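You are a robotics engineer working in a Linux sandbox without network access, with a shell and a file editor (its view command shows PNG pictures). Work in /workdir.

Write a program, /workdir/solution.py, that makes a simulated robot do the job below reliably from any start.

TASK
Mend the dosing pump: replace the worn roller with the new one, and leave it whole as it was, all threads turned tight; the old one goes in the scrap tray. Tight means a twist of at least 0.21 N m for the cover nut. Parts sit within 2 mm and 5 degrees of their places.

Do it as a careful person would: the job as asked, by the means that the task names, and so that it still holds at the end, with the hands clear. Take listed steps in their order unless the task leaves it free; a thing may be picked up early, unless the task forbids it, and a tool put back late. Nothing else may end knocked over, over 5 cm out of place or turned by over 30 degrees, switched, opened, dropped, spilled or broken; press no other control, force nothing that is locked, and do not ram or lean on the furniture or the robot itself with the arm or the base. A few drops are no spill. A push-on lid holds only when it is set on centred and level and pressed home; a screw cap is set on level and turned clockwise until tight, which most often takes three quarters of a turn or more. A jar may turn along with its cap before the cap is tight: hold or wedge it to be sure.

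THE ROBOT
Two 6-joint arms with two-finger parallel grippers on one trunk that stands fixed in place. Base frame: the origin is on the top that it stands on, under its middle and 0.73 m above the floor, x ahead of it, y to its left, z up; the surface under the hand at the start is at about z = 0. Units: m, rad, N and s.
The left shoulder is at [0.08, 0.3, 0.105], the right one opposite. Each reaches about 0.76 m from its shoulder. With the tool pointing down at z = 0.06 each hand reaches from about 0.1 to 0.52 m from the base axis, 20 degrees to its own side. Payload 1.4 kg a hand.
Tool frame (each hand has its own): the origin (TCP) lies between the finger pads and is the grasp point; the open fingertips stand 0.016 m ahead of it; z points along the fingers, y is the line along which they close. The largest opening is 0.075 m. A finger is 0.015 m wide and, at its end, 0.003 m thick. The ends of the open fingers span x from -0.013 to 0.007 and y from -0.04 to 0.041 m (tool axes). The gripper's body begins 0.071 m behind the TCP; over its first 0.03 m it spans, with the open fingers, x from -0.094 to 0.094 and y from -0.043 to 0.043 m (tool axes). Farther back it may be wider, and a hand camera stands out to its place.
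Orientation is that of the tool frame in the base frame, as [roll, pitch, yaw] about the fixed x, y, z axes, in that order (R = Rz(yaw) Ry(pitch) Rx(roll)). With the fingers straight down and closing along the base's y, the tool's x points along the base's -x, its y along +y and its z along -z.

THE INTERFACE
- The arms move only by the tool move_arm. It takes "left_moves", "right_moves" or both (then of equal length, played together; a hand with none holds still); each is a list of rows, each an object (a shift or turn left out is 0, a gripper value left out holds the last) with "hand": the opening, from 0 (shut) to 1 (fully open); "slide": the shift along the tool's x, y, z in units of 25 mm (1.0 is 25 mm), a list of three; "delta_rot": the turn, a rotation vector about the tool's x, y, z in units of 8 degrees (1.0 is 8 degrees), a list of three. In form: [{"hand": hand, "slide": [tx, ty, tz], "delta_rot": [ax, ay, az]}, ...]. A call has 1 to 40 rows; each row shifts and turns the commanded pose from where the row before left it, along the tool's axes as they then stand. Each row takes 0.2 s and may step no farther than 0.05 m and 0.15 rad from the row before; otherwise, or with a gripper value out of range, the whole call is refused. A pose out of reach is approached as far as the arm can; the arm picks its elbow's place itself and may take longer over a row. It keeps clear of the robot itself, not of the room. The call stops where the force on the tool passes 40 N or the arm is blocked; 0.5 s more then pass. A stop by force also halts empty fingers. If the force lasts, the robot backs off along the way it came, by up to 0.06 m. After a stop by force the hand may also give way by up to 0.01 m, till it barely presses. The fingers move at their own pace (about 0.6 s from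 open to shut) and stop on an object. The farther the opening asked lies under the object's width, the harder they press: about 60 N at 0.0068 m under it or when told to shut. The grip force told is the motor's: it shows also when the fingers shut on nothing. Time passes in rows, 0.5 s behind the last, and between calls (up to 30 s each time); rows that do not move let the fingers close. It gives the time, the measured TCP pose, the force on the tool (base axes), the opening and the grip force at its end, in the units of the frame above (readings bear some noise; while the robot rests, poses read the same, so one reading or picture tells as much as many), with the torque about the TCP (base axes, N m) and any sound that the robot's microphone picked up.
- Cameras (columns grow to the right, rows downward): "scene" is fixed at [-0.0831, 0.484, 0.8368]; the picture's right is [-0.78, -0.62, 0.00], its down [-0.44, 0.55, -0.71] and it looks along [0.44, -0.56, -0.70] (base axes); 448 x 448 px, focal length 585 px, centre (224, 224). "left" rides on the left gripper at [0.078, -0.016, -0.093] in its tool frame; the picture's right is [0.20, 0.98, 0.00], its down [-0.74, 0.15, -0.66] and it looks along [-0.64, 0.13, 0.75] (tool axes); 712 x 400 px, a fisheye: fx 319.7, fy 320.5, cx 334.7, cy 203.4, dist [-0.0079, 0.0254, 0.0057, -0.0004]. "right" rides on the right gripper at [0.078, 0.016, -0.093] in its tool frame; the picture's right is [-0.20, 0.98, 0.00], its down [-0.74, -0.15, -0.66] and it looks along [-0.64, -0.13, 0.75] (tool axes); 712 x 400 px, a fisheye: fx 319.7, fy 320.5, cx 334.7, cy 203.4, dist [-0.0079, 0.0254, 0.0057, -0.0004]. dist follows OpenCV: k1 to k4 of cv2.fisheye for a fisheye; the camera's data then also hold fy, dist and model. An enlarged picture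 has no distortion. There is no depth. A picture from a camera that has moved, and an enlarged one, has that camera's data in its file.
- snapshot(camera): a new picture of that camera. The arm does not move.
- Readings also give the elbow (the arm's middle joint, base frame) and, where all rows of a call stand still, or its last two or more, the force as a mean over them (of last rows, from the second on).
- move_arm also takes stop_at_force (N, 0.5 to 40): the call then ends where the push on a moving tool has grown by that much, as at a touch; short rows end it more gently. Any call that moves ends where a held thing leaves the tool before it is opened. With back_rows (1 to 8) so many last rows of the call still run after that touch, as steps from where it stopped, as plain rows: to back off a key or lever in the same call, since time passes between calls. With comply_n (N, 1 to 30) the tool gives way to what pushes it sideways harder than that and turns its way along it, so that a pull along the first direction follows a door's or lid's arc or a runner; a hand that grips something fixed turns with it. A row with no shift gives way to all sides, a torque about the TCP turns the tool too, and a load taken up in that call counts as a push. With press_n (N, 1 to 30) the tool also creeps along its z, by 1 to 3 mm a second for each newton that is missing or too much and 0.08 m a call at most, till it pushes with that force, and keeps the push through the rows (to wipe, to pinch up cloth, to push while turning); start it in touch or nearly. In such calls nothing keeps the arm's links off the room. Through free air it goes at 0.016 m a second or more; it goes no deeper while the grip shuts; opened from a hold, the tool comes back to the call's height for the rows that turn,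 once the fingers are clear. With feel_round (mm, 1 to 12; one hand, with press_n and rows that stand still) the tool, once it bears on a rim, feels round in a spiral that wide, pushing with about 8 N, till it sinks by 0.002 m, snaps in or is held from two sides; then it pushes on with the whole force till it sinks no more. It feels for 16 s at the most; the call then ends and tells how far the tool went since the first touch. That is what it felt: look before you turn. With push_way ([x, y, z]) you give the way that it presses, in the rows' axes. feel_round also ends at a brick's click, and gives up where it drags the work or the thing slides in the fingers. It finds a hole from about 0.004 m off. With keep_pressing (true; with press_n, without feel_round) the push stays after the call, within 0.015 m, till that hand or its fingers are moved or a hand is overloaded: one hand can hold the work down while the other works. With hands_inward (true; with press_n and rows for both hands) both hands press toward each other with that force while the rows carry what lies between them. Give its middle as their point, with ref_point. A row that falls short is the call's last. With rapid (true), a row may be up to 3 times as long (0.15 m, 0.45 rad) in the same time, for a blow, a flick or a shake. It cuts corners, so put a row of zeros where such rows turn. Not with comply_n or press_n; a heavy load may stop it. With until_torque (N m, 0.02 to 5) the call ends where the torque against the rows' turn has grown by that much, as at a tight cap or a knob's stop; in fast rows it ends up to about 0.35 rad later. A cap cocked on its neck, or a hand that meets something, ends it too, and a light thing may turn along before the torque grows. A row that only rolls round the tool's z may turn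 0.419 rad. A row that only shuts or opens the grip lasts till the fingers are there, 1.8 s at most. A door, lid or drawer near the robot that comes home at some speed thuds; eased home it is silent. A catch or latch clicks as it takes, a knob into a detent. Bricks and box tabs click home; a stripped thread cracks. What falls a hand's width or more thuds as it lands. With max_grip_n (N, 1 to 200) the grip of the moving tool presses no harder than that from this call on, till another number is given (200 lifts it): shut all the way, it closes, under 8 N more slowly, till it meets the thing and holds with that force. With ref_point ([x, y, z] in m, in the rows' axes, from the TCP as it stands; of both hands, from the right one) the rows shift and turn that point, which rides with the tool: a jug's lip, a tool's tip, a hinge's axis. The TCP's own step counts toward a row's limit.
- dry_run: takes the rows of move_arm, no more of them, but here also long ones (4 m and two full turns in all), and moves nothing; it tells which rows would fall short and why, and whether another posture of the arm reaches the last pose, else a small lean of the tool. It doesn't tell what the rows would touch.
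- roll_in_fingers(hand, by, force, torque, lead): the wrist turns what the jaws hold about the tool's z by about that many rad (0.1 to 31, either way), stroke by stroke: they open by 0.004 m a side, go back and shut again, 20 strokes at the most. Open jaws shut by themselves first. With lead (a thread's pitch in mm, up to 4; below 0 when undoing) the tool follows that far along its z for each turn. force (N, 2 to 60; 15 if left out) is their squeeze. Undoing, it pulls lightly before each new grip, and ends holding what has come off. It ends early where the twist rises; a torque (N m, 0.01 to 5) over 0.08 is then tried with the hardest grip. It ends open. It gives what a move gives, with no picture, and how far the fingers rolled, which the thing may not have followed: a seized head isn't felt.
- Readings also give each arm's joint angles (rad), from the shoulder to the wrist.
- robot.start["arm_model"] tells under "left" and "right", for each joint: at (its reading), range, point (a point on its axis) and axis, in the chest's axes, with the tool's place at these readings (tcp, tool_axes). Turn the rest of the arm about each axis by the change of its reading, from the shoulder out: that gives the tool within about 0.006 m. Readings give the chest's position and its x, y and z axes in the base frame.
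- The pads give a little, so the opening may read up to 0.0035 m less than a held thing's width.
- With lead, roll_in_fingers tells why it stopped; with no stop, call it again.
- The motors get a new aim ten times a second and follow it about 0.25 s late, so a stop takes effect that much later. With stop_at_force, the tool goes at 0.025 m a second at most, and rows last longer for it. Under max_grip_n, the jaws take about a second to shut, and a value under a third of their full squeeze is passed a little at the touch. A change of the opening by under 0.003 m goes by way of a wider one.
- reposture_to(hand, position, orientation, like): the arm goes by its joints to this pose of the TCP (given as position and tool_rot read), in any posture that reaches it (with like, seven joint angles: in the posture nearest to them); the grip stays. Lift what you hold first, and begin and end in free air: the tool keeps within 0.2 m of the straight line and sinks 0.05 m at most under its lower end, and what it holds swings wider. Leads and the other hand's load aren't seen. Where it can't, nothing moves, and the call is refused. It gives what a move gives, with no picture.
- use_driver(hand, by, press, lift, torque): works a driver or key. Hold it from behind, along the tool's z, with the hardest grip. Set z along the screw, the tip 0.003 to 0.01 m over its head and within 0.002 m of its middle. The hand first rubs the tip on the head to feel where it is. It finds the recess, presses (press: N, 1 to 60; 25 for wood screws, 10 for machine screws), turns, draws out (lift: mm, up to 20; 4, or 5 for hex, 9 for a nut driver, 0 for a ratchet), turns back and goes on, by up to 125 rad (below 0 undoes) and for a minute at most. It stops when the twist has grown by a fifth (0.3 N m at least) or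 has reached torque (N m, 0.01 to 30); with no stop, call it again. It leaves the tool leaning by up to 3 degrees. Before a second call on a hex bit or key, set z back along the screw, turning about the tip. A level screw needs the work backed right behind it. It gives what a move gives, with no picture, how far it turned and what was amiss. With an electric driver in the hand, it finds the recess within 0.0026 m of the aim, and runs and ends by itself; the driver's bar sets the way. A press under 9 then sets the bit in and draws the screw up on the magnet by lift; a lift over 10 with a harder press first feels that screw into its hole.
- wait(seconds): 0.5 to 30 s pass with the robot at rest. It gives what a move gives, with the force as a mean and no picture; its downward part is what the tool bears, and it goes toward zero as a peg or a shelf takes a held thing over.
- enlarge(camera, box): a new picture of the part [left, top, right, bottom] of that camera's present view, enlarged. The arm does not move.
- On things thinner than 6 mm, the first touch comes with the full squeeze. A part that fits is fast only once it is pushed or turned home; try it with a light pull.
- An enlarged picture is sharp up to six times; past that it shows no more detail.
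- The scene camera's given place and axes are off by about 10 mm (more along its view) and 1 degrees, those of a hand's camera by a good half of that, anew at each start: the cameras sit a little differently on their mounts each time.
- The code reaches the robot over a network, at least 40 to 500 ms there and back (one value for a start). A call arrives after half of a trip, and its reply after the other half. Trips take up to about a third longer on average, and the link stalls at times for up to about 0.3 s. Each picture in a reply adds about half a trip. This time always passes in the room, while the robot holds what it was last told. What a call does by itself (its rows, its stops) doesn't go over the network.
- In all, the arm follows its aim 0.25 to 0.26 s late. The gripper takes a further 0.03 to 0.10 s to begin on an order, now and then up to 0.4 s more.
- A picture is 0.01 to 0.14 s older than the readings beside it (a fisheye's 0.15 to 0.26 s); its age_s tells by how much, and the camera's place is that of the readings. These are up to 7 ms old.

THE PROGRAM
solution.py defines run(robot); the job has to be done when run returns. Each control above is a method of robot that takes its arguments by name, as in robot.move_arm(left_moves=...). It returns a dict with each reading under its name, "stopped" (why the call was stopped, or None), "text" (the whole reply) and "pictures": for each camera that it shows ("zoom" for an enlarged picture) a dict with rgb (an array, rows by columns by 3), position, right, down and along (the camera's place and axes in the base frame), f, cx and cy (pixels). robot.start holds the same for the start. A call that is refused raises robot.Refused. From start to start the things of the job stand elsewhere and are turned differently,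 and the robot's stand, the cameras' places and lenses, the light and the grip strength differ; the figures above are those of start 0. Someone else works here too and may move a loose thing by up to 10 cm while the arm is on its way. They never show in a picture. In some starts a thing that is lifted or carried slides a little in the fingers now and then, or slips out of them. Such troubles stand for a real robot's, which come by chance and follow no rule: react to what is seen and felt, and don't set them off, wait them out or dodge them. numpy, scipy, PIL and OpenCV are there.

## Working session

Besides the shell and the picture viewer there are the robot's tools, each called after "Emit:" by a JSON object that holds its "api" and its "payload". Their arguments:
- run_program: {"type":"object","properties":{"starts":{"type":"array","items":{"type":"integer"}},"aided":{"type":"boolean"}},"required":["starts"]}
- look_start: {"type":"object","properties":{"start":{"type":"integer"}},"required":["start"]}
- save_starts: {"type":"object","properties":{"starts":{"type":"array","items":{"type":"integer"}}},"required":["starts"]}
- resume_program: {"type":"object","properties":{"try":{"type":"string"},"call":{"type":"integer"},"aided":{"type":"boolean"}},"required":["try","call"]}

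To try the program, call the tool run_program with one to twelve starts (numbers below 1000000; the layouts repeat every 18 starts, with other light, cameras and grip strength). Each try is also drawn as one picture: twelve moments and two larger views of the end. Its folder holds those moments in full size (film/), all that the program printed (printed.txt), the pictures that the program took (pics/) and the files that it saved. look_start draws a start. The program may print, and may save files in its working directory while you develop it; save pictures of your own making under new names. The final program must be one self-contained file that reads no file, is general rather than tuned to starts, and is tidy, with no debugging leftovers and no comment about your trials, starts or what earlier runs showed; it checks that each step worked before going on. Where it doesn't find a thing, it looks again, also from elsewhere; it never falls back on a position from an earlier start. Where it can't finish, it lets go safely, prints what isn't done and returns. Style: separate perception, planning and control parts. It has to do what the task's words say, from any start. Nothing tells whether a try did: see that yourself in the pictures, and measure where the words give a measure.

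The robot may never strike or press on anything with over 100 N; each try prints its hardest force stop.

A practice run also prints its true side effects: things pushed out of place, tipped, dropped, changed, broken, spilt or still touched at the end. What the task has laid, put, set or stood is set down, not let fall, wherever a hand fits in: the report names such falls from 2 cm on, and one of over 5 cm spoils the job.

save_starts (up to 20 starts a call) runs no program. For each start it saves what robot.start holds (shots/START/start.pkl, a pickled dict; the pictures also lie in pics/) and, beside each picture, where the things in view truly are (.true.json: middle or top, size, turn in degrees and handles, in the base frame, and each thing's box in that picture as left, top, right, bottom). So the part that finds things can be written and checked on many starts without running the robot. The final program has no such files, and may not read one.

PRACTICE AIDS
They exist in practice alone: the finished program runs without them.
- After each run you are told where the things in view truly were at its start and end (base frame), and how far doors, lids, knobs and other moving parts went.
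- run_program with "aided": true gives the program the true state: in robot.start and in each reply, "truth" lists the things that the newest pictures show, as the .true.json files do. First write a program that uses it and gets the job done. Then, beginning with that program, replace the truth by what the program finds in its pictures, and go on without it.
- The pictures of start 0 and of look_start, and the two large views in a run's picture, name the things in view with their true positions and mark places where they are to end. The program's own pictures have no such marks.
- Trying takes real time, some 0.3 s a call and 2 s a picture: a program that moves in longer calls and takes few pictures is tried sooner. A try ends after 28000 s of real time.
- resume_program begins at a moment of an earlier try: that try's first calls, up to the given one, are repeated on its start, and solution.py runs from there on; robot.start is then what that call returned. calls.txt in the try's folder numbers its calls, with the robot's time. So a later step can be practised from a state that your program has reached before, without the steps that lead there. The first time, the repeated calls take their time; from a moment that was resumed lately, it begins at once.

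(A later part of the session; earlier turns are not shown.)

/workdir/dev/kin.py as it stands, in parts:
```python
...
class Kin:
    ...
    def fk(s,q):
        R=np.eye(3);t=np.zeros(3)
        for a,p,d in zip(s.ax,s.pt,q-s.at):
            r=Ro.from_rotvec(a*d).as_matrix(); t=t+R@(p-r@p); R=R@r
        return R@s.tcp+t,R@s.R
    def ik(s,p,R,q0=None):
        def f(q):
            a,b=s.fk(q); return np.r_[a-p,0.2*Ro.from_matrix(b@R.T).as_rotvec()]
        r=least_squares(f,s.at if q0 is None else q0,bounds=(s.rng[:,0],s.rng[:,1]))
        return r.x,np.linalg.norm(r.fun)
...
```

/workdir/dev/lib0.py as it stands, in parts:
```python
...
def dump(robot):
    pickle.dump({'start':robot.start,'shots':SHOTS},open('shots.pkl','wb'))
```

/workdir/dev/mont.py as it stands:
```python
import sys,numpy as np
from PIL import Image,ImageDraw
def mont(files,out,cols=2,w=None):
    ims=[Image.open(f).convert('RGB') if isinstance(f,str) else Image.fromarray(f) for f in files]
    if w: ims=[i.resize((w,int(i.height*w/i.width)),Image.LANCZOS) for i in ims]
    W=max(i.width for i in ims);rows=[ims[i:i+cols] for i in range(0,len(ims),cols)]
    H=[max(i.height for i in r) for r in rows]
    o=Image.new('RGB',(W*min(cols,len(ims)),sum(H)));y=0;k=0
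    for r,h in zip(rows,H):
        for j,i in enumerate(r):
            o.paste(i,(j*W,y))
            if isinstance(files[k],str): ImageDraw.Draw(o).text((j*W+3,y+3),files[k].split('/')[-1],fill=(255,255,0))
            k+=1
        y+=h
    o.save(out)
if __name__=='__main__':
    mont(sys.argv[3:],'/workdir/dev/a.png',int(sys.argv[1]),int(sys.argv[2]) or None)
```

View /workdir/dev/a.png

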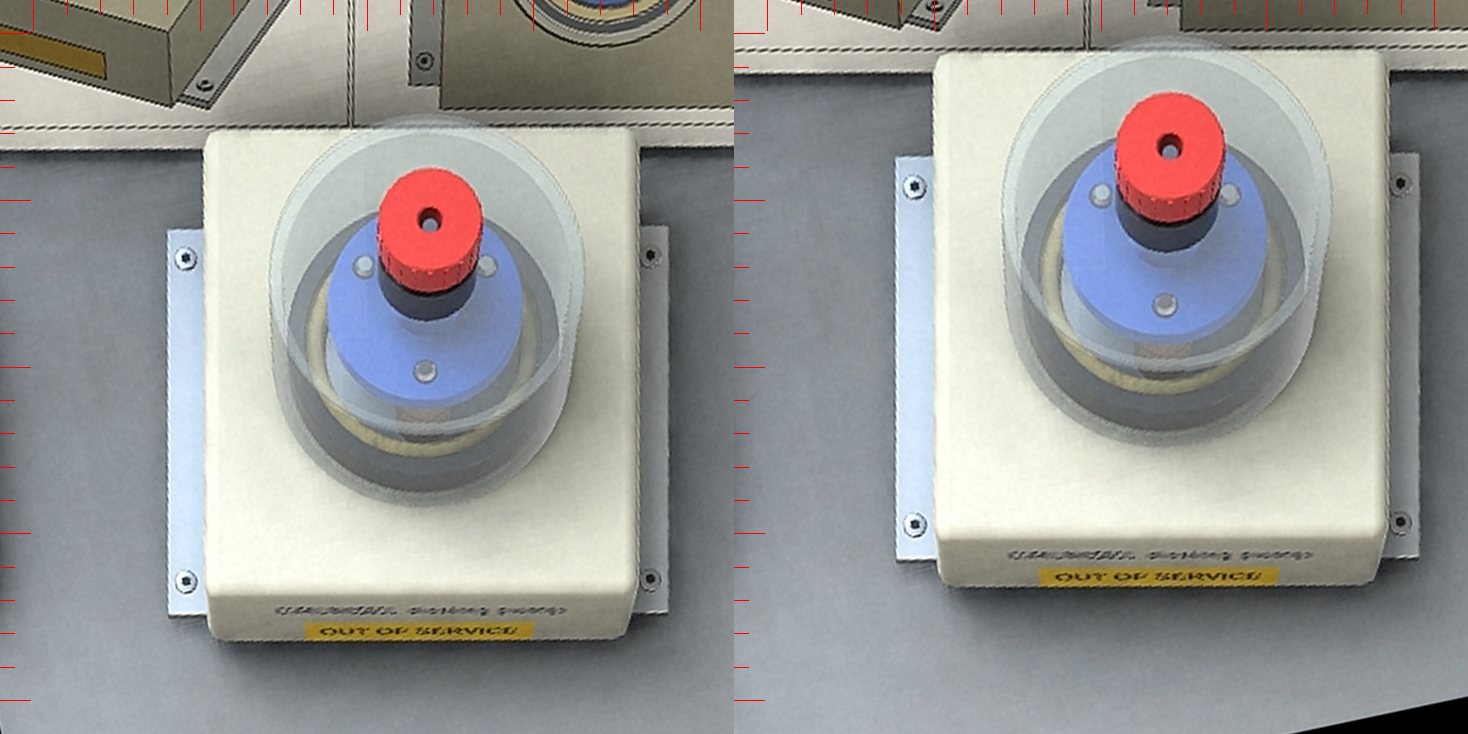

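```bash
cd /workdir; mkdir -p dev/src
cat > dev/src/10_geom.py <<'E'
import cv2
import numpy as np
from scipy import ndimage
from scipy.optimize import least_squares
from scipy.spatial import ConvexHull
from scipy.spatial.transform import Rotation

# ======================================================================================
# Geometry
# ======================================================================================

X, Y, Z = np.eye(3)


def unit(v):
    v = np.asarray(v, float)
    return v / np.maximum(np.linalg.norm(v, axis=-1, keepdims=True), 1e-12)


def rot(vector):
    return Rotation.from_rotvec(vector).as_matrix()


def rotvec(matrix):
    return Rotation.from_matrix(matrix[:3, :3]).as_rotvec()


def frame(position=(0, 0, 0), axes=None):
    pose = np.eye(4)
    pose[:3, 3] = position
    if axes is not None:
        pose[:3, :3] = axes
    return pose


def inv(pose):
    return frame(-pose[:3, :3].T @ pose[:3, 3], pose[:3, :3].T)


def apply(pose, points):
    return np.asarray(points) @ pose[:3, :3].T + pose[:3, 3]


def nudged(pose, step):
    """The pose shifted and turned about its own origin, along the axes of its parent frame."""
    return frame(pose[:3, 3] + step[:3], rot(step[3:]) @ pose[:3, :3])


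def difference(pose, other):
    """The step that nudges `other` into `pose`."""
    return np.r_[pose[:3, 3] - other[:3, 3], rotvec(pose[:3, :3] @ other[:3, :3].T)]


def wrap(angle, period=2 * np.pi):
    return (angle + period / 2) % period - period / 2
E
cat > dev/edge0.py <<'E'
exec(open('/workdir/dev/src/10_geom.py').read())
import pickle
np.set_printoptions(precision=4,suppress=True,linewidth=200)
def campose(s): return frame(s['position'],Rotation.from_matrix(np.c_[s['right'],s['down'],s['along']]).as_matrix())
def proj(s,Pc): return np.c_[s['cx']-.5+s['f']*Pc[:,0]/Pc[:,2],s['cy']-.5+s['f']*Pc[:,1]/Pc[:,2]]
def circle(r,z,n=48,c=(0,0)):
    a=np.arange(n)*2*np.pi/n;u=np.c_[np.cos(a),np.sin(a),0*a]
    return u*r+[c[0],c[1],z],np.cross(Z,u)
def sides(r,z0,z1,eye,n=6,c=(0,0)):
    e=eye[:2]-c;d=np.hypot(*e);a=np.arctan2(e[1],e[0]);b=np.arccos(min(1,r/d));P=[]
    for s in(1,-1):
        for z in np.linspace(z0,z1,n+2)[1:-1]: P.append([c[0]+r*np.cos(a+s*b),c[1]+r*np.sin(a+s*b),z])
    return np.array(P),np.tile(Z,(len(P),1))
def rbox(lo,hi,r,eye,n=16):
    lo=np.array(lo)+r;hi=np.array(hi)-r;P=[];T=[];ok=[]
    for k in range(3):
        i,j=(k+1)%3,(k+2)%3;m=n if k<2 else n//3
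        for si in(0,1):
            for sj in(0,1):
                A=np.zeros(3);A[i]=(lo,hi)[si][i];A[j]=(lo,hi)[sj][j]
                e=np.array([(eye[i]-A[i])*(2*si-1),(eye[j]-A[j])*(2*sj-1)]);a=np.arctan2(e[1],e[0]);b=np.arccos(r/np.hypot(*e))
                c=min((wrap(a+b-np.pi/4),wrap(a-b-np.pi/4)),key=abs);good=abs(c)<np.pi/4;c+=np.pi/4
                A[i]+=r*np.cos(c)*(2*si-1);A[j]+=r*np.sin(c)*(2*sj-1)
                for t in np.linspace(lo[k],hi[k],m+2)[1:-1]:
                    B=A.copy();B[k]=t;P.append(B);T.append(np.eye(3)[k]);ok.append(good)
    return np.array(P),np.array(T),np.array(ok)
def line(a,b,n):
    a=np.array(a,float);b=np.array(b,float);return np.linspace(a,b,n+2)[1:-1],np.tile(unit(b-a),(n,1))
def hit_cyl(P,eye,r,z0,z1,c=(0,0),rin=0,eps=2e-4):
    D=eye-P;p=P[:,:2]-c;a=(D[:,:2]**2).sum(1)+1e-12;b=(p*D[:,:2]).sum(1)
    def iv(r):
        q=b*b-a*((p*p).sum(1)-r*r);s=np.sqrt(np.maximum(q,0));return (-b-s)/a,(-b+s)/a
    t0,t1=iv(r-eps);u0=(z0+eps-P[:,2])/D[:,2];u1=(z1-eps-P[:,2])/D[:,2]
    lo=np.maximum(np.maximum(t0,np.minimum(u0,u1)),0);hi=np.minimum(np.minimum(t1,np.maximum(u0,u1)),1)
    h=hi>lo
    if rin: i0,i1=iv(rin+eps);h&=~((i0<=lo)&(i1>=hi))
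    return h
def hit_box(P,eye,lo,hi):
    D=eye-P;a=(np.array(lo)-P)/D;b=(np.array(hi)-P)/D
    return np.minimum(np.maximum(a,b).min(1),1)>np.maximum(np.minimum(a,b).max(1),0)
def search(s,uv,nrm,R,sig=1.0):
    if ('sm',sig) not in s: s['sm',sig]=cv2.GaussianBlur(s['rgb'].astype('f4'),(0,0),sig)
    im=s['sm',sig];t=np.arange(-R-1,R+1.01,.5);tg=np.c_[-nrm[:,1],nrm[:,0]];pr=0
    for k in(-2,0,2):
        q=(uv[:,None]+nrm[:,None]*t[None,:,None]+k*tg[:,None]).astype('f4');pr=pr+cv2.remap(im,q[...,0],q[...,1],cv2.INTER_LINEAR,borderMode=cv2.BORDER_REPLICATE)/3
    g=np.linalg.norm(pr[:,2:]-pr[:,:-2],axis=2);t=t[1:-1]
    pk=(g[:,1:-1]>=g[:,2:])&(g[:,1:-1]>g[:,:-2]);sc=np.where(pk,np.sqrt(np.minimum(g[:,1:-1],40))*np.exp(-.5*(t[1:-1]/(.7*R))**2),0)
    k=sc.argmax(1)+1;i=np.arange(len(uv));a,b,c=g[i,k-1],g[i,k],g[i,k+1]
    return t[k]+.25*(a-c)/np.minimum(a-2*b+c,-1e-6),b*(sc.max(1)>0)
def draw(s,uv,col=None,im=None):
    im=s['rgb'].copy() if im is None else im
    for i,p in enumerate(uv):
        if abs(p).max()<3000: cv2.circle(im,(int(p[0]*16),int(p[1]*16)),20,(0,255,0) if col is None else col[i],-1,cv2.LINE_AA,4)
    return im
E
cat > dev/ba1.py <<'E'
exec(open('/workdir/dev/edge0.py').read())
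import sys;sys.path.insert(0,'/workdir/dev')
from mont import mont
G0=dict(bx=.07,by=.065,bz0=0.,bz1=.045,rr=.004,fx=.06,fy=.078,fz=.002,nr=.014,nz0=.109,nz1=.125,kr=.013,kz0=.095,dr=.0278,dz1=.079,cr=.0445,cz1=.095,tr=.04,sx=.05,sy=.0725,sr=.0035,nb=.0035)
def model(G,eye,vis=True):
    L=[];g=type('g',(),G)
    P,T,ok=rbox([-g.bx,-g.by,g.bz0],[g.bx,g.by,g.bz1],g.rr,eye);L.append((P,T,ok,'box'))
    def add(pt,name,ok=True): L.append((pt[0],pt[1],np.ones(len(pt[0]),bool)&ok,name))
    for sy in(1,-1):
        add(line([-g.fx,sy*g.fy,g.fz],[g.fx,sy*g.fy,g.fz],12),'fl')
        for sx in(1,-1): add(line([sx*g.fx,sy*g.by,g.fz],[sx*g.fx,sy*g.fy,g.fz],3),'fl')
    c=circle(g.nr,g.nz1,40);add(c,'nut',(c[0]-[0,0,g.nz1])@eye<0.01*0.014)
    add(circle(g.nr,g.nz0,40),'nut0');add(sides(g.nr,g.nz0,g.nz1,eye),'nuts');add(circle(g.nb,g.nz1,12),'bore')
    add(circle(g.kr,g.kz0,40),'knob');add(sides(g.kr,g.kz0,g.nz0,eye),'knobs')
    c=circle(g.dr,g.dz1,48);add(c,'disc',(c[0]-[0,0,g.dz1])@eye<0.03*0.028)
    c=circle(g.cr,g.cz1,60);add(c,'cover',(c[0]-[0,0,g.cz1])@eye<0.04*0.044);add(sides(g.cr,.045,g.cz1,eye,10),'covers')
    add(circle(g.tr,.045,60),'track')
    P=np.vstack([l[0] for l in L]);T=np.vstack([l[1] for l in L]);ok=np.concatenate([l[2] for l in L]);nm=np.concatenate([[l[3]]*len(l[0]) for l in L])
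    if vis:
        ok&=~hit_box(P,eye,[-.068,-.063,.002],[.068,.063,.043])
        for a in((g.nr,g.nz0,g.nz1),(g.kr,g.kz0,g.nz0),(g.dr,.073,g.dz1),(g.tr,.045,.055)): ok&=~hit_cyl(P,eye,*a)
    return P,T,ok,nm
def dark(s):
    g=cv2.GaussianBlur(s['rgb'].astype('f4'),(0,0),1.5);return g
def pts(s,C,G):
    P,T,ok,nm=model(G,C[:3,3]);Ci=inv(C);uv=proj(s,apply(Ci,P));t=unit(proj(s,apply(Ci,P+T*1e-4))-uv)
    ok&=(uv>4).all(1)&(uv<s['rgb'].shape[0]-5).all(1)
    if 'mask' in s: q=np.clip(uv,0,711).astype(int);ok&=~s['mask'][q[:,1],q[:,0]]
    return P,uv,np.c_[-t[:,1],t[:,0]],ok,nm
def fit(s,C,G,Rs=(25,18,12,8,6,4,3,3),only=None):
    for R in Rs:
        P,uv,n,ok,nm=pts(s,C,G)
        if only and R>5: ok&=np.isin(nm,only)
        P,uv,n=P[ok],uv[ok],n[ok];d,w=search(s,uv,n,R);tg=uv+n*d[:,None];w=np.minimum(w/12,1)
        f=lambda x:w*((proj(s,apply(inv(nudged(C,x)),P))-tg)*n).sum(1)
        r=least_squares(f,np.zeros(6),loss='cauchy',f_scale=R/5,x_scale=[.001]*3+[.005]*3,max_nfev=10);C=nudged(C,r.x)
    return C,np.mean((abs(r.fun)<1)&(w>.4)),(ok,tg,n,w)
def nutuv(s,pred):
    f=s['rgb'].astype('f4');red=(f[...,0]>1.7*f[...,1])&(f[...,0]>1.7*f[...,2])&(f[...,0]>60)
    n,lab,st,ce=cv2.connectedComponentsWithStats(red.astype('u1'));k=[i for i in range(1,n) if st[i,4]>900]
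    return ce[min(k,key=lambda i:np.hypot(*(ce[i]-pred)))]
if __name__=='__main__':
  out={}
  for run,c in(('004_start9',[.335,-.06,0]),('004_start4',[.285,-.11,0])):
    S=[s for s in pickle.load(open(f'runs/{run}/shots.pkl','rb'))['shots'] if s['tag']=='view']
    sd=np.std([s['rgb'].mean(2) for s in S],0);mn=np.mean([s['rgb'].mean(2) for s in S],0)
    m=ndimage.binary_dilation(ndimage.binary_opening((np.percentile([s['rgb'].mean(2) for s in S],80,0)<90)&(np.arange(712)[:,None]>250),iterations=2),iterations=6)
    ims=[]
    for s in S:
        s['mask']=m;C=frame(-np.array(c))@campose(s)
        pc=apply(inv(C),[[0,0,.117]]);u=nutuv(s,proj(s,pc)[0]);b=unit([u[0]-s['cx'],u[1]-s['cy'],s['f']]);a=unit(pc[0])
        C=C@frame(axes=rot(np.cross(b,a)))
        C,q,(ok,tg,n,w)=fit(s,C,G0,only=('box','nut','nuts','nut0','covers','fl'));s['C']=C
        d=difference(frame(c)@C,campose(s));print(run,q.round(2),(d[:3]*1e3).round(1),np.degrees(d[3:]).round(1))
        P,uv,n,ok,nm=pts(s,C,G0);ims.append(draw(s,uv[ok])[:450])
    out[run]=(c,[{k:v for k,v in s.items() if type(k)==str} for s in S])
    mont(ims[:6],f'dev/{run}.png',3,530)
  pickle.dump(out,open('dev/ba1.pkl','wb'))
E
time python3 dev/ba1.py; python3 dev/mont.py 1 0 dev/004_start9.png dev/004_start4.png
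```

```text
004_start9 0.73 [-1.1 -8.1 -1.9] [ 0.1  2.8 -1.3]
004_start9 0.8 [ -0.1 -10.1  -6.2] [-1.   1.9 -0.8]
004_start9 0.73 [-1.6 -8.5 -0.5] [-0.   2.8 -0.7]
004_start9 0.71 [-0.5 -8.5 -1.4] [-0.   2.9 -0.7]
004_start9 0.78 [-2.2 -8.  -4.6] [-0.1  2.6 -0.8]
004_start9 0.73 [ 0.9 -9.2 -6.2] [-1.3  1.8 -0.6]
004_start9 0.75 [-0.7 -8.4 -2.5] [-0.3  2.8 -0.6]
004_start9 0.87 [ 1.9 -7.4 -6.2] [-1.9  1.4 -1.4]
004_start9 0.81 [-0.7 -8.3 -1.7] [-0.2  2.7 -0.7]
004_start9 0.2 [ 48.1 -47.3  10.4] [ 0.8 -0.3 -8.8]
004_start9 0.79 [ -0.2 -10.1  -6. ] [ 0.7  3.3 -0.1]
004_start9 0.77 [-0.7 -9.3 -3.5] [-0.3  2.8 -0.8]
004_start9 0.8 [-0.5 -9.8 -3.7] [-0.4  2.8 -0.8]
004_start9 0.82 [ 0.2 -9.8 -3.6] [-0.4  2.3 -0.8]
004_start9 0.79 [  1.1 -11.   -4.9] [ 0.   3.3 -0.3]
004_start9 0.84 [ 0.4 -8.8  0.6] [-0.3  2.9 -0.8]
004_start9 0.78 [ 0.8 -9.9 -0.5] [-0.3  3.1 -1.2]
004_start9 0.81 [ 1.2 -7.2 -5.4] [-1.5  1.5 -1.4]
004_start9 0.75 [-0.2 -9.8 -2.9] [-0.4  3.1 -0.3]
004_start9 0.79 [ 0.8 -9.2 -6.2] [-1.2  1.6 -0.9]
004_start9 0.75 [ -0.5 -10.5  -4.8] [-0.1  3.  -0.4]
004_start9 0.7 [-1.5 -8.7 -2.3] [ 0.   2.8 -0.7]
004_start9 0.49 [ -8.7 -13.1  -9.1] [ 0.9  0.7 -1. ]
004_start9 0.8 [ 0.2 -9.2 -3.4] [-0.8  2.1 -0.9]
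004_start9 0.18 [ 32.3 -29.5  -9.9] [ -1.5  -3.6 -10.2]
004_start9 0.47 [ 9.3 -4.  16. ] [-1.4  6.2 -1.3]
004_start4 0.74 [-0.1 -4.6 -2.8] [-1.9 -1.   0.1]
004_start4 0.76 [-1.5 -3.9 -9.3] [-2.1 -2.2  0.2]
004_start4 0.75 [-1.7 -3.8 -4.5] [-1.9 -1.5  0.4]
004_start4 0.38 [ 8.2  4.2 13.5] [-4.4  2.   0.1]
004_start4 0.78 [-1.6 -3.5 -6.9] [-1.9 -1.5 -0.2]
004_start4 0.72 [ -3.6  -3.9 -10.3] [-2.6 -2.1  0.8]
004_start4 0.75 [-0.9 -3.4 -3.8] [-2.  -1.3  0.3]
004_start4 0.82 [ -4.8  -1.5 -11.3] [-2.5 -2.3  0.6]
004_start4 0.8 [-0.8 -4.1 -4.3] [-2.  -1.3  0.6]
004_start4 0.17 [ 76.6 -64.1  53.9] [-8.4 -7.9 -5. ]
004_start4 0.78 [ 1.6 -4.9 -1.3] [-1.7 -0.9  0.3]
004_start4 0.77 [-0.3 -4.1 -4.7] [-1.8 -1.4 -0. ]
004_start4 0.74 [-0.6 -3.9 -4.9] [-2.  -1.5  0. ]
004_start4 0.8 [-1.1 -5.1 -6.5] [-1.9 -1.6  0.3]
004_start4 0.78 [ 1.7 -3.7 -0.8] [-1.9 -1.1  0.2]
004_start4 0.77 [ 0.9 -4.2 -1. ] [-2.  -0.9  0.8]
004_start4 0.73 [ 1.6 -4.4 -1.6] [-1.9 -0.9  0.5]
004_start4 0.83 [ -4.   -2.6 -10.3] [-2.5 -2.1  0.5]
004_start4 0.77 [-1.5 -2.7 -6.3] [-1.9 -1.6 -0.3]
004_start4 0.76 [ -3.1  -3.8 -10.3] [-2.  -2.4  0. ]
004_start4 0.69 [ 1.3 -4.7 -2.3] [-1.9 -1.2  0.4]
004_start4 0.47 [ 8.3  3.5 14.3] [-4.   2.   0.1]
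004_start4 0.77 [-1.5 -4.2 -5.9] [-1.9 -1.4  0.2]
004_start4 0.81 [-2.4 -4.  -7.5] [-2.  -1.7  0.3]
004_start4 0.72 [-1. -4. -4.] [-1.8 -1.2  0.2]
004_start4 0.76 [-1.6 -5.  -4.3] [-1.8 -1.3  0.2]
real	0m7.008s
user	0m6.321s
sys	0m0.812s
```

View /workdir/dev/a.png

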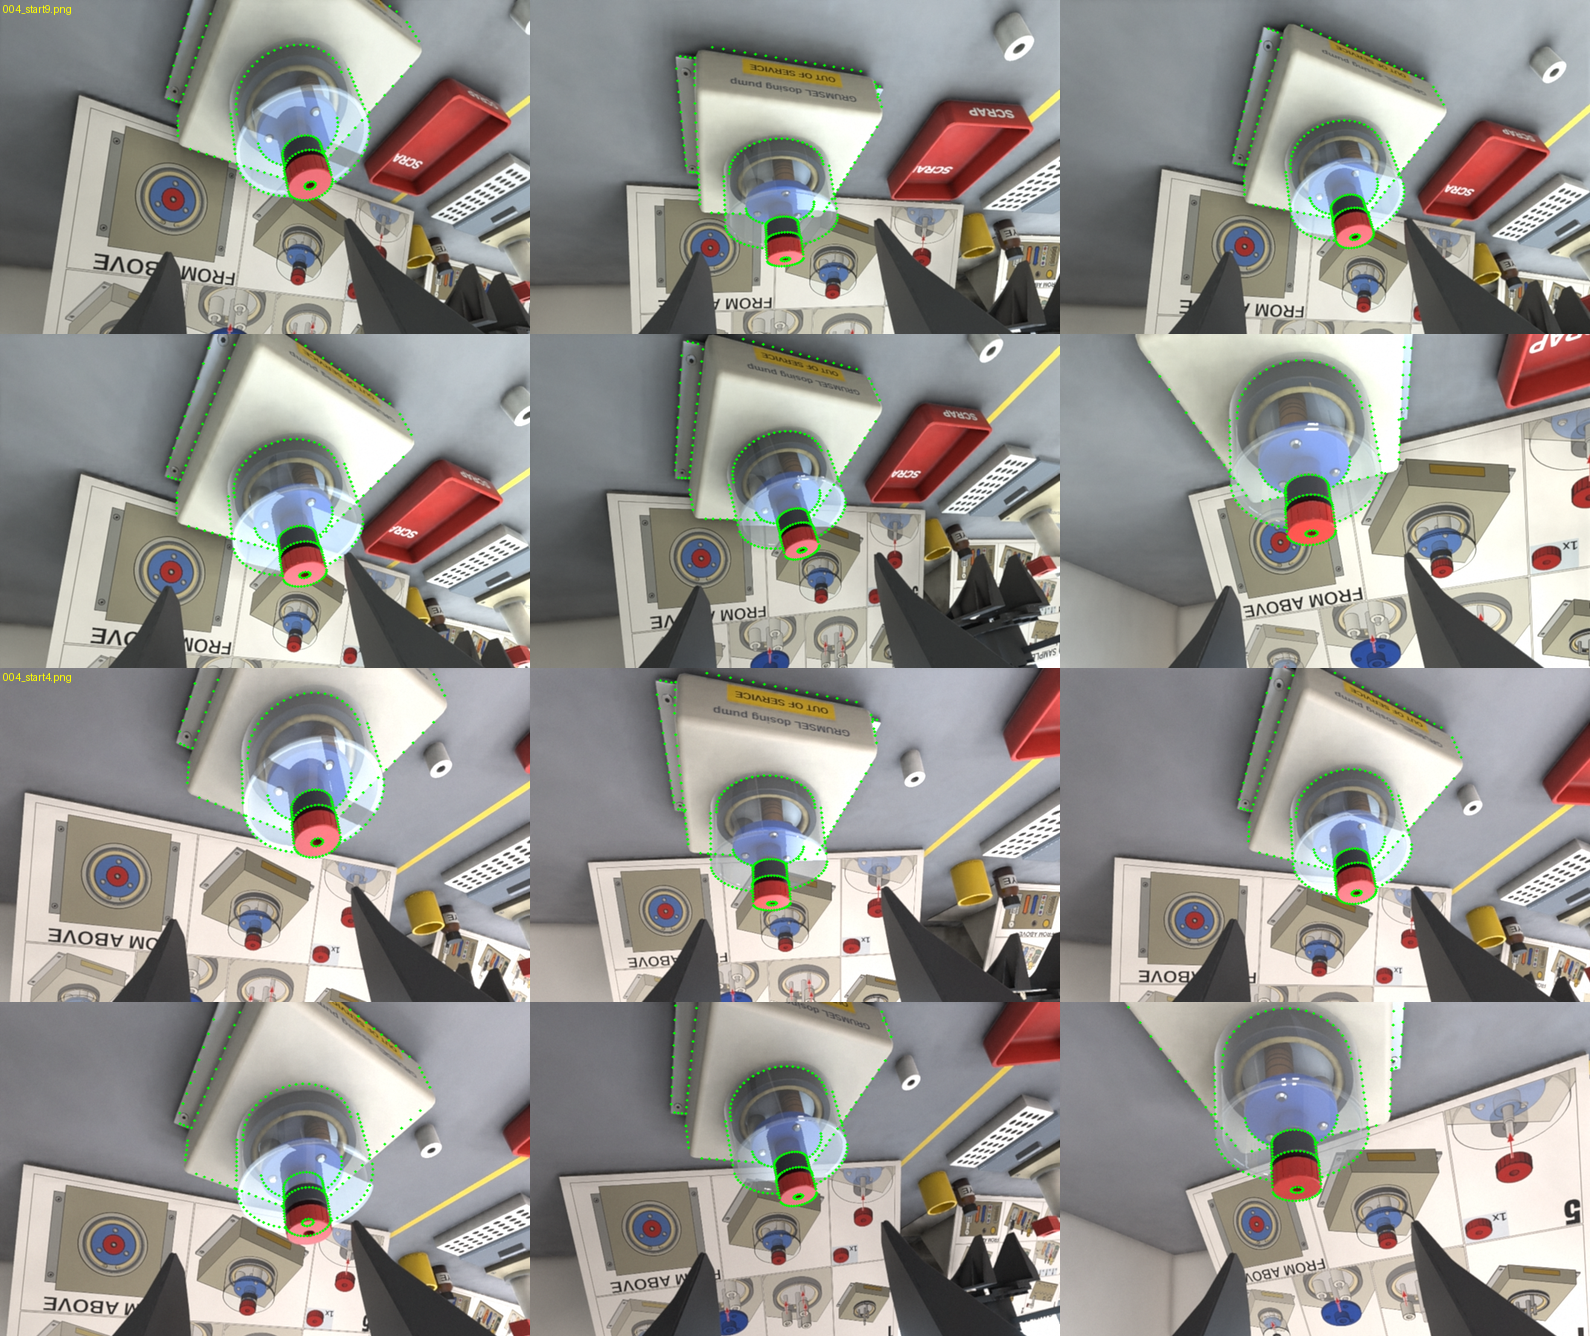

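```bash
cd /workdir; cat > dev/ba2.py <<'E'
exec(open('/workdir/dev/ba1.py').read().split("if __name__")[0])
D=pickle.load(open('dev/ba1.pkl','rb'));G=dict(G0);G['bz0']=.004;G['cz1']=.094
V=[]
for run,(c,S) in D.items():
    dd=np.array([difference(inv(campose(s))@frame(c)@s['C'],np.eye(4)) for s in S]);m=np.median(dd,0)
    for s in S:
        best=[]
        for C0 in (s['C'],frame(-np.array(c))@campose(s)@nudged(np.eye(4),m)):
            C,q,_=fit(s,C0,G,(10,8,6,4,3,3));best.append((q,C))
        q,s['C']=max(best,key=lambda b:b[0]);s['q_']=q
        if q>.6: V.append(s)
print(len(V))
free=[k for k in G if k not in('sx','sy','sr','nz1','bx')]
for it in range(6):
    H=np.zeros((len(free),)*2);g=np.zeros(len(free));res={}
    for s in V:
        s['C'],q,_=fit(s,s['C'],G,(3,2.5))
        P,uv,n,ok,nm=pts(s,s['C'],G);d,w=search(s,uv,n,4 if it<3 else 2.5);w=np.minimum(w/12,1)*ok/np.sqrt(1+(d/(1 if it<3 else .5))**2)
        Jg=np.array([((proj(s,apply(inv(s['C']),model({**G,k:G[k]+1e-5},s['C'][:3,3],False)[0]))-uv)*n).sum(1)/1e-5 for k in free]).T*w[:,None]
        Jg[abs(Jg).max(1)>2e4]=0
        Jc=np.array([((proj(s,apply(inv(nudged(s['C'],e*1e-5)),P))-uv)*n).sum(1)/1e-5 for e in np.eye(6)]).T*w[:,None]
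        Q=Jg-Jc@np.linalg.lstsq(Jc,Jg,rcond=None)[0];H+=Q.T@Q;g+=Q.T@(d*w)
        for k in set(nm): res.setdefault(k,[]).extend(d[(nm==k)&ok])
    x=np.linalg.solve(H+1e4*np.eye(len(free)),g)
    for k,v in zip(free,x): G[k]+=1.3*v
print({k:round(v*1e3,2) for k,v in G.items()});print({str(k):round(float(np.median(np.abs(v))),2) for k,v in res.items()})
for s in V: s['C'],s['q_'],_=fit(s,s['C'],G,(3,2.5,2))
pickle.dump({r:(c,[{k:v for k,v in s.items() if type(k)==str} for s in S]) for r,(c,S) in D.items()},open('dev/ba2.pkl','wb'))
E
python3 dev/ba2.py
cat > dev/kerr.py <<'E'
exec(open('/workdir/dev/edge0.py').read())
import sys;sys.path.insert(0,'/workdir/dev')
from kin import Kin
D=pickle.load(open('dev/ba2.pkl','rb'))
for run,(c,S) in D.items():
    st=pickle.load(open(f'runs/{run}/shots.pkl','rb'))['start'];k=Kin(st,'right');S=[s for s in S if s['q_']>.6]
    Q=np.array([s['q'][k.idx] for s in S])
    F=lambda q:frame(*k.fk(q))
    e=np.array([difference(F(q),frame(s['p'],s['R'])) for q,s in zip(Q,S)]);print(run,len(S),'fk vs reading',abs(e).max(0))
    M=np.array([inv(frame(s['p'],s['R']))@campose(s) for s in S]);print('mount',M.mean(0)[:3,3],M.std(0)[:3,3])
    def res(x,mode):
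        o=[]
        for q,s,m in zip(Q,S,M):
            dq=x[:6].copy()
            T=F(q+dq)@inv(F(q))@frame(s['p'],s['R'])
            C=T@nudged(m,x[6:12]);d=difference(inv(frame(c)@s['C'])@C,np.eye(4))
            # error of a point 0.15 ahead of the camera, and turn
            o.append(np.r_[(d[:3]+np.cross(d[3:],[0,0,.17]))*1e3,np.degrees(d[3:])*3])
        return np.r_[np.ravel(o),x[:6]/.05,x[6:9]/.005,x[9:12]/.01]
    r=least_squares(res,np.zeros(12),args=(0,),x_scale=.01)
    print('dq deg',np.degrees(r.x[:6]),'mount',r.x[6:9]*1e3,np.degrees(r.x[9:]))
    E=r.fun[:-12].reshape(-1,6);E[:,3:]/=3;print('rms',E.std(0));print(np.c_[E,Q].round(2)[:13])
E
python3 dev/kerr.py
```

```text
52
{'bx': 70.0, 'by': np.float64(65.02), 'bz0': np.float64(3.52), 'bz1': np.float64(45.66), 'rr': np.float64(5.46), 'fx': np.float64(60.17), 'fy': np.float64(78.08), 'fz': np.float64(3.57), 'nr': np.float64(13.94), 'nz0': np.float64(109.85), 'nz1': 125.0, 'kr': np.float64(13.74), 'kz0': np.float64(96.5), 'dr': np.float64(27.92), 'dz1': np.float64(78.8), 'cr': np.float64(44.57), 'cz1': np.float64(95.73), 'tr': np.float64(39.9), 'sx': 50.0, 'sy': 72.5, 'sr': 3.5, 'nb': np.float64(3.1)}
{'bore': 0.18, 'disc': 0.15, 'cover': 0.39, 'covers': 0.31, 'nuts': 0.55, 'nut0': 0.3, 'knobs': 0.07, 'knob': 0.1, 'fl': 0.12, 'track': 0.19, 'nut': 0.22, 'box': 0.14}
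004_start9 26 fk vs reading [0.0006 0.0006 0.0008 0.0019 0.0023 0.0021]
mount [ 0.078   0.0167 -0.0937] [0.0003 0.0003 0.0002]
dq deg [-1.6367  0.6273  0.537   1.7254 -1.2195 -0.205 ] mount [ 0.7013 -2.391   0.1797] [-0.6797 -0.4987  0.0711]
rms [0.7949 0.681  0.4625 0.1386 0.1555 0.0975]
[[-0.12 -1.04  0.08  0.02  0.28 -0.09  0.63  0.01  1.5   1.2   1.54 -0.07]
 [ 1.29  1.45 -0.38 -0.06  0.06 -0.    1.   -0.22  1.82  1.08  1.86  0.52]
 [-1.04 -0.58  0.69  0.02  0.01  0.1   0.67 -0.09  1.62  1.23  1.56  0.07]
 [-1.08 -0.93 -0.41 -0.02  0.01  0.12  0.65 -0.05  1.67  1.12  1.55 -0.06]
 [ 0.5   0.63  0.15 -0.18 -0.11 -0.17  0.72 -0.35  1.84  1.05  1.57  0.2 ]
 [-1.1   0.54 -0.27  0.08 -0.08 -0.03  0.98  0.08  1.52  1.19  2.07  0.92]
 [-1.56  0.06 -0.02 -0.14 -0.15  0.11  0.71 -0.04  1.58  1.13  1.58  0.  ]
 [ 0.21  0.12  0.22  0.33  0.31  0.02  1.11  0.19  1.3   1.52  2.03  1.29]
 [-1.92 -0.19  0.77 -0.14 -0.13  0.13  0.71  0.04  1.51  1.16  1.57  0.16]
 [ 0.85  0.53 -0.43 -0.02 -0.21 -0.05  0.69 -0.43  2.    1.04  1.56 -0.02]
 [ 0.23  0.35 -0.5   0.32 -0.17 -0.15  0.58 -0.32  1.85  1.06  1.5  -0.55]
 [ 0.74  0.15  0.28 -0.15 -0.08 -0.09  0.75 -0.18  1.71  1.09  1.54 -0.04]
 [ 0.29  0.52  0.7  -0.19 -0.13 -0.08  0.78 -0.08  1.62  1.08  1.6   0.05]]
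004_start4 26 fk vs reading [0.0003 0.0004 0.0005 0.002  0.0017 0.0019]
mount [ 0.0779  0.0164 -0.0936] [0.0002 0.0002 0.0002]
dq deg [ 0.8368  0.4154  0.5434 -0.122   1.739  -0.6236] mount [ 2.5113 -1.6129 -0.3033] [ 0.5389 -0.4162  0.0244]
rms [0.5657 0.6917 0.3381 0.1723 0.1328 0.1558]
[[ 1.03 -0.97  0.42 -0.    0.2  -0.13  0.58 -0.24  1.72  1.23  1.53 -0.09]
 [ 0.06  1.6  -0.53  0.08  0.13  0.27  1.1  -0.46  1.97  1.18  1.91  0.62]
 [-0.89 -0.51  0.43  0.07 -0.07 -0.02  0.64 -0.35  1.82  1.29  1.56  0.05]
 [-0.09 -0.85  0.76 -0.01 -0.05 -0.    0.61 -0.31  1.88  1.17  1.54 -0.08]
 [-0.38  0.5   0.35  0.07 -0.15  0.02  0.7  -0.59  1.96  1.17  1.56  0.19]
 [ 0.02  0.58 -0.62  0.2   0.01 -0.03  1.03 -0.16  1.75  1.24  2.09  1.01]
 [-0.78 -0.22  0.1  -0.12 -0.12  0.13  0.69 -0.29  1.79  1.18  1.57 -0.01]
 [-0.03  1.58  0.04  0.47  0.23 -0.16  1.18 -0.07  1.58  1.52  2.04  1.34]
 [-0.39 -0.57  0.18 -0.07 -0.21  0.08  0.68 -0.21  1.73  1.18  1.55  0.1 ]
 [-0.26  0.13 -0.21  0.09 -0.22  0.05  0.57 -0.68  2.1   1.17  1.49 -0.14]
 [-0.56 -0.82  0.06 -0.11  0.1   0.18  0.45 -0.54  1.96  1.18  1.42 -0.7 ]
 [ 0.19  0.25 -0.02 -0.17  0.01  0.07  0.71 -0.42  1.88  1.17  1.51 -0.1 ]
 [ 0.23  0.02  0.1  -0.16 -0.05  0.18  0.76 -0.33  1.82  1.12  1.57  0.  ]]
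```

```bash
cd /workdir; cat > dev/fing.py <<'E'
exec(open('/workdir/dev/edge0.py').read())
import sys;sys.path.insert(0,'/workdir/dev')
from mont import mont
S=[s for s in pickle.load(open(f'runs/004_start4/shots.pkl','rb'))['shots'] if s['tag']=='fing']
print([s['gap'] for s in S])
ims=[]
for s in (S[1],S[3]):
    im=np.clip(s['rgb'].astype('f4')*2.2-30,0,255).astype('u1')
    for k in range(0,712,50):
        cv2.putText(im,str(k),(k,10),0,.35,(255,0,0));cv2.putText(im,str(k),(0,k),0,.35,(255,0,0))
        for j in range(0,712,50): cv2.circle(im,(k,j),1,(255,0,0),-1)
    ims.append(im)
mont(ims,'dev/a.png',2)
E
python3 dev/fing.py
```

```text
[0.0749, 0.0528, 0.0301, 0.015, 0.0]
```

View /workdir/dev/a.png

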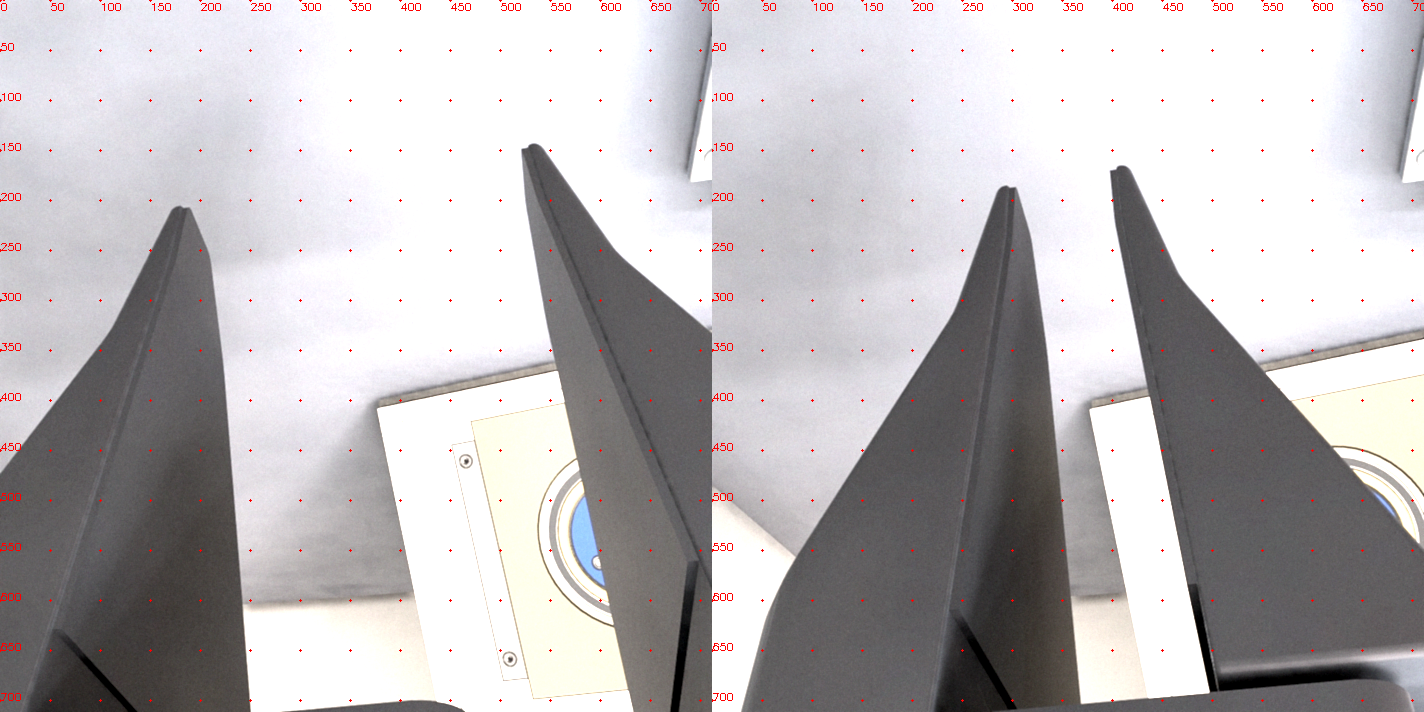

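```bash
cd /workdir; cat > dev/fing2.py <<'E'
exec(open('/workdir/dev/edge0.py').read())
for run,mo in(('004_start4',[2.51,-1.61,-.3,.539,-.416,.024]),('004_start9',[.7,-2.39,.18,-.68,-.5,.07])):
    S=[s for s in pickle.load(open(f'runs/{run}/shots.pkl','rb'))['shots'] if s['tag']=='fing']
    M=np.mean([inv(frame(s['p'],s['R']))@campose(s) for s in S],0);M=frame(M[:3,3],Rotation.from_matrix(M[:3,:3]).as_matrix())
    M=nudged(M,np.r_[np.array(mo[:3])*1e-3,np.radians(mo[3:])])
    ph=np.radians(np.arange(30,70,.02));sl=np.arange(-.8,.5,.0005)
    D=np.stack([-np.sin(ph)[:,None]+0*sl,0*ph[:,None]+sl,np.cos(ph)[:,None]+0*sl],-1)@M[:3,:3]
    E=[];print(run,M[:3,3])
    for s in S:
        uv=proj(s,D.reshape(-1,3)).reshape(*D.shape[:2],2).astype('f4')
        g=cv2.remap(s['rgb'].astype('f4').mean(2),uv[...,0],uv[...,1],cv2.INTER_LINEAR,borderValue=np.nan)
        top=np.nanmedian(g[:100]);th=(top+np.nanpercentile(g[500:800],5))/2
        m=ndimage.binary_opening(g<th,iterations=3);lab,n=ndimage.label(m)
        tips=sorted([(o[0].start,np.nonzero(lab[o[0].start]==i+1)[0].mean()) for i,o in enumerate(ndimage.find_objects(lab)) if (lab==i+1).sum()>1e5],key=lambda t:t[1])
        print(' gap',s['gap'],[(round(np.degrees(ph[a]),2),round(sl[int(b)],4)) for a,b in tips])
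        E.append((g,th,tips))
    for p in (36.5,37,38,39,40,42,44,46,48,50,53,56,60):
        i=np.argmin(abs(ph-np.radians(p)));rows=[]
        for s,(g,th,tips) in zip(S,E):
            r=g[i];m=r<th;d=np.diff(m.astype(int));a=np.nonzero(d==1)[0];b=np.nonzero(d==-1)[0]
            seg=[(x,b[b>x][0]) for x in a if (b>x).any() and b[b>x][0]-x>12]
            if len(seg)==2:
                e=[sl[k]+.0005*(th-r[k])/(r[k+1]-r[k]) for k in np.ravel(seg)];rows.append([s['gap']]+e)
        rows=np.array(rows);o=''
        if len(rows)<2: continue
        for k,sg in zip(range(1,5),(-1,-1,1,1)):
            ok=np.isfinite(rows[:,k])
            if ok.sum()<2: o+=' '*26;continue
            A=np.polyfit(sg*rows[ok,0]/2,rows[ok,k],1);rho=1/A[0]
            o+=' | %6.1f %6.1f %6.1f %d'%(*(1e3*(M[:3,3]+rho*np.array([-np.sin(ph[i]),A[1],np.cos(ph[i])]))),ok.sum())
        print(p,o)
E
python3 dev/fing2.py 2>&1 | grep -v Warn
```

```text
004_start4 [ 0.0807  0.0146 -0.0937]
 gap 0.0749 [(np.float64(34.84), np.float64(-0.4105)), (np.float64(34.52), np.float64(0.19))]
 gap 0.0528 [(np.float64(34.78), np.float64(-0.3255)), (np.float64(34.56), np.float64(0.106))]
 gap 0.0301 [(np.float64(34.62), np.float64(0.018))]
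 gap 0.015 [(np.float64(34.66), np.float64(-0.04))]
 gap 0.0 [(np.float64(34.68), np.float64(-0.1135))]
38  |    8.1   -3.1   -0.8 3 |    3.0    3.8    5.7 3 |  262.4  -58.6 -326.3 3 |  420.8 -126.9 -529.0 3
39  |    5.8   -5.2   -1.3 4 |   -5.5    0.4   12.8 4 |   -3.5    0.1   10.2 4 |    6.6    6.1   -2.3 4
40  |    5.9   -5.8   -4.6 4 |   -7.2    0.4   11.0 4 |   -5.3    0.1    8.8 4 |    6.6    6.7   -5.5 4
42  |    5.9   -6.8  -10.7 4 |  -10.3    0.4    7.4 4 |   -8.9    0.3    5.8 4 |    6.8    7.8  -11.7 4
44  |    5.8   -8.6  -16.2 4 |  -13.5    0.5    3.8 4 |  -12.5    0.4    2.8 4 |    7.3    9.7  -17.7 3
46  |    6.2  -10.6  -21.7 3 |  -16.6    0.6    0.2 4 |  -16.1    0.6   -0.2 4 |    7.5   11.9  -23.0 3
48  |    6.1  -12.6  -26.5 3 |  -19.7    0.5   -3.3 4 |  -19.3    0.8   -3.7 4 |    7.5   14.0  -27.8 3
004_start9 [ 0.0791  0.014  -0.0935]
 gap 0.0749 [(np.float64(34.44), np.float64(0.19))]
 gap 0.0529 [(np.float64(34.44), np.float64(-0.239))]
 gap 0.0299 [(np.float64(34.46), np.float64(-0.096))]
 gap 0.0151 [(np.float64(34.44), np.float64(-0.1805))]
 gap 0.0 [(np.float64(34.44), np.float64(-0.114))]
36.5  |    4.8   -4.7    7.0 4 |   -1.2   -0.5   15.1 4 |    1.4   -0.7   11.6 4 |    5.2    3.7    6.5 4
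37  |    4.8   -5.1    5.2 4 |   -2.6   -0.5   15.0 4 |    0.3   -0.7   11.2 4 |    5.1    4.0    4.7 4
38  |    4.7   -5.7    1.7 4 |   -5.5   -0.4   14.9 4 |   -1.9   -0.9   10.2 4 |    5.2    4.6    1.2 4
39  |    4.8   -6.3   -1.7 4 |   -7.7   -0.5   13.8 4 |   -3.7   -0.9    8.8 4 |    5.2    5.2   -2.1 4
40  |    4.7   -7.0   -4.7 4 |   -9.2   -0.5   11.8 4 |   -5.4   -0.8    7.3 4 |    5.2    5.7   -5.3 4
42  |    4.7   -8.1  -10.8 4 |  -12.5   -0.5    8.3 4 |   -8.8   -0.8    4.2 4 |    5.3    6.7  -11.4 4
44  |    5.2   -9.8  -17.0 3 |  -15.6   -0.5    4.6 4 |  -12.1   -0.8    1.0 4 |    5.4    8.5  -17.1 4
46  |    5.2  -12.1  -22.1 3 |  -19.0   -0.5    1.3 4 |  -15.6   -0.7   -2.0 4 |    5.4   10.6  -22.3 3
50                            |  -25.4   -0.9   -5.8 2 | -122.0   11.7   75.3 2                          
53                            |  -30.3   -1.3  -11.0 2 |  -84.0    1.0   29.4 2                          
56                            |  -34.9   -1.5  -16.5 2 | -893.9  -18.5  562.8 2                          
```

```bash
cd /workdir
cat > dev/fr.py <<'E'
exec(open('/workdir/dev/edge0.py').read())
import sys;sys.path.insert(0,'/workdir/dev')
from kin import Kin
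D=pickle.load(open('runs/004_start9/shots.pkl','rb'));k=Kin(D['start'],'right');pq=None
for s in [s for s in D['shots'] if s['tag']=='view']:
    qc=k.ik(s['cp'],s['cR'])[0];q=k.ik(s['p'],s['R'])[0]
    if pq is not None: print(((qc-q)*1e3).round(1),((qc-pq)).round(2))
    pq=qc
E
python3 dev/fr.py
```

```text
[ 2.7 -9.7  6.4 -7.4  7.8  9. ] [ 0.38 -0.25  0.34 -0.13  0.34  0.61]
[ -3.2  10.6 -17.1  11.8  -6.4  -7.4] [-0.34  0.14 -0.22  0.18 -0.32 -0.46]
[ -5.2   9.8  10.  -12.9  -7.   -6.8] [-0.02  0.04  0.08 -0.14 -0.01 -0.13]
[  1.8  -4.9   7.9 -13.5   6.3   7.6] [ 0.08 -0.31  0.17 -0.06  0.03  0.27]
[  2.2  11.1 -14.7  11.    6.6  11.7] [ 0.25  0.44 -0.34  0.16  0.5   0.73]
[-3.8 -4.1 -9.7  7.1 -8.5 -9.5] [-0.27 -0.13  0.06 -0.06 -0.51 -0.95]
[  1.7  12.3 -15.5  10.4   7.8   8.5] [ 0.4   0.24 -0.28  0.39  0.48  1.31]
[-4.9  0.9 -5.4 -4.6 -7.8 -6.5] [-0.4  -0.16  0.22 -0.37 -0.47 -1.15]
[ -4.8 -10.1  13.  -15.2  -8.2 -14.3] [-0.03 -0.48  0.51 -0.13 -0.01 -0.18]
[ -2.9  10.  -17.   10.3  -5.6 -11.8] [-0.1   0.12 -0.18  0.04 -0.06 -0.53]
[ 0.1  6.1 -9.6  6.1  6.3  8.1] [ 0.18  0.15 -0.13  0.03  0.05  0.53]
[  0.1   6.  -12.3  -9.3   5.1   5.7] [ 0.03  0.09 -0.1  -0.03  0.06  0.09]
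[  3.1   6.8  14.4 -11.9   5.5   7.6] [ 0.06  0.    0.14 -0.03  0.16  0.34]
[ -7.2  -8.6   9.2   5.5 -10.3  -9.8] [-0.13 -0.17  0.12 -0.02 -0.2  -0.9 ]
[ -3.9  11.4 -14.2   9.3  -5.6   9.7] [-0.    0.3  -0.43  0.34  0.    0.49]
[ 3.8 -8.2  4.1 -7.6  2.3 -8.2] [ 0.03 -0.02  0.11 -0.13  0.01 -0.13]
[  7.3  10.5 -14.3  12.5  12.7  17.3] [ 0.28  0.03 -0.02  0.11  0.43  1.26]
[ -6.1  -7.3  10.2 -10.7  -7.7 -10.4] [-0.26 -0.42  0.36 -0.3  -0.42 -1.09]
[ -0.1   9.8 -13.6   7.3   2.9   5.4] [ 0.28  0.22 -0.11  0.11  0.49  0.9 ]
[ -5.2  12.8 -17.4   4.2  -4.3  -8.7] [-0.31 -0.04  0.05 -0.17 -0.51 -1.21]
[ -3.3  -9.3 -13.5   9.2  -5.1  10.2] [-0.07 -0.02 -0.09  0.2  -0.03  0.22]
[  2.3  15.7 -11.9  -8.2   9.    7. ] [ 0.08  0.1   0.   -0.07  0.03  0.33]
[  4.5  14.6 -18.4  11.   10.8  10.5] [ 0.21  0.08 -0.23  0.18  0.29  0.39]
[-4.2 -6.1  6.2 -1.6 -9.8 -9.9] [-0.31 -0.24  0.23 -0.1  -0.34 -0.74]
[  3.8  10.2 -13.7  -6.2   9.1  10.3] [ 0.07  0.22 -0.07 -0.01  0.1   0.25]
```

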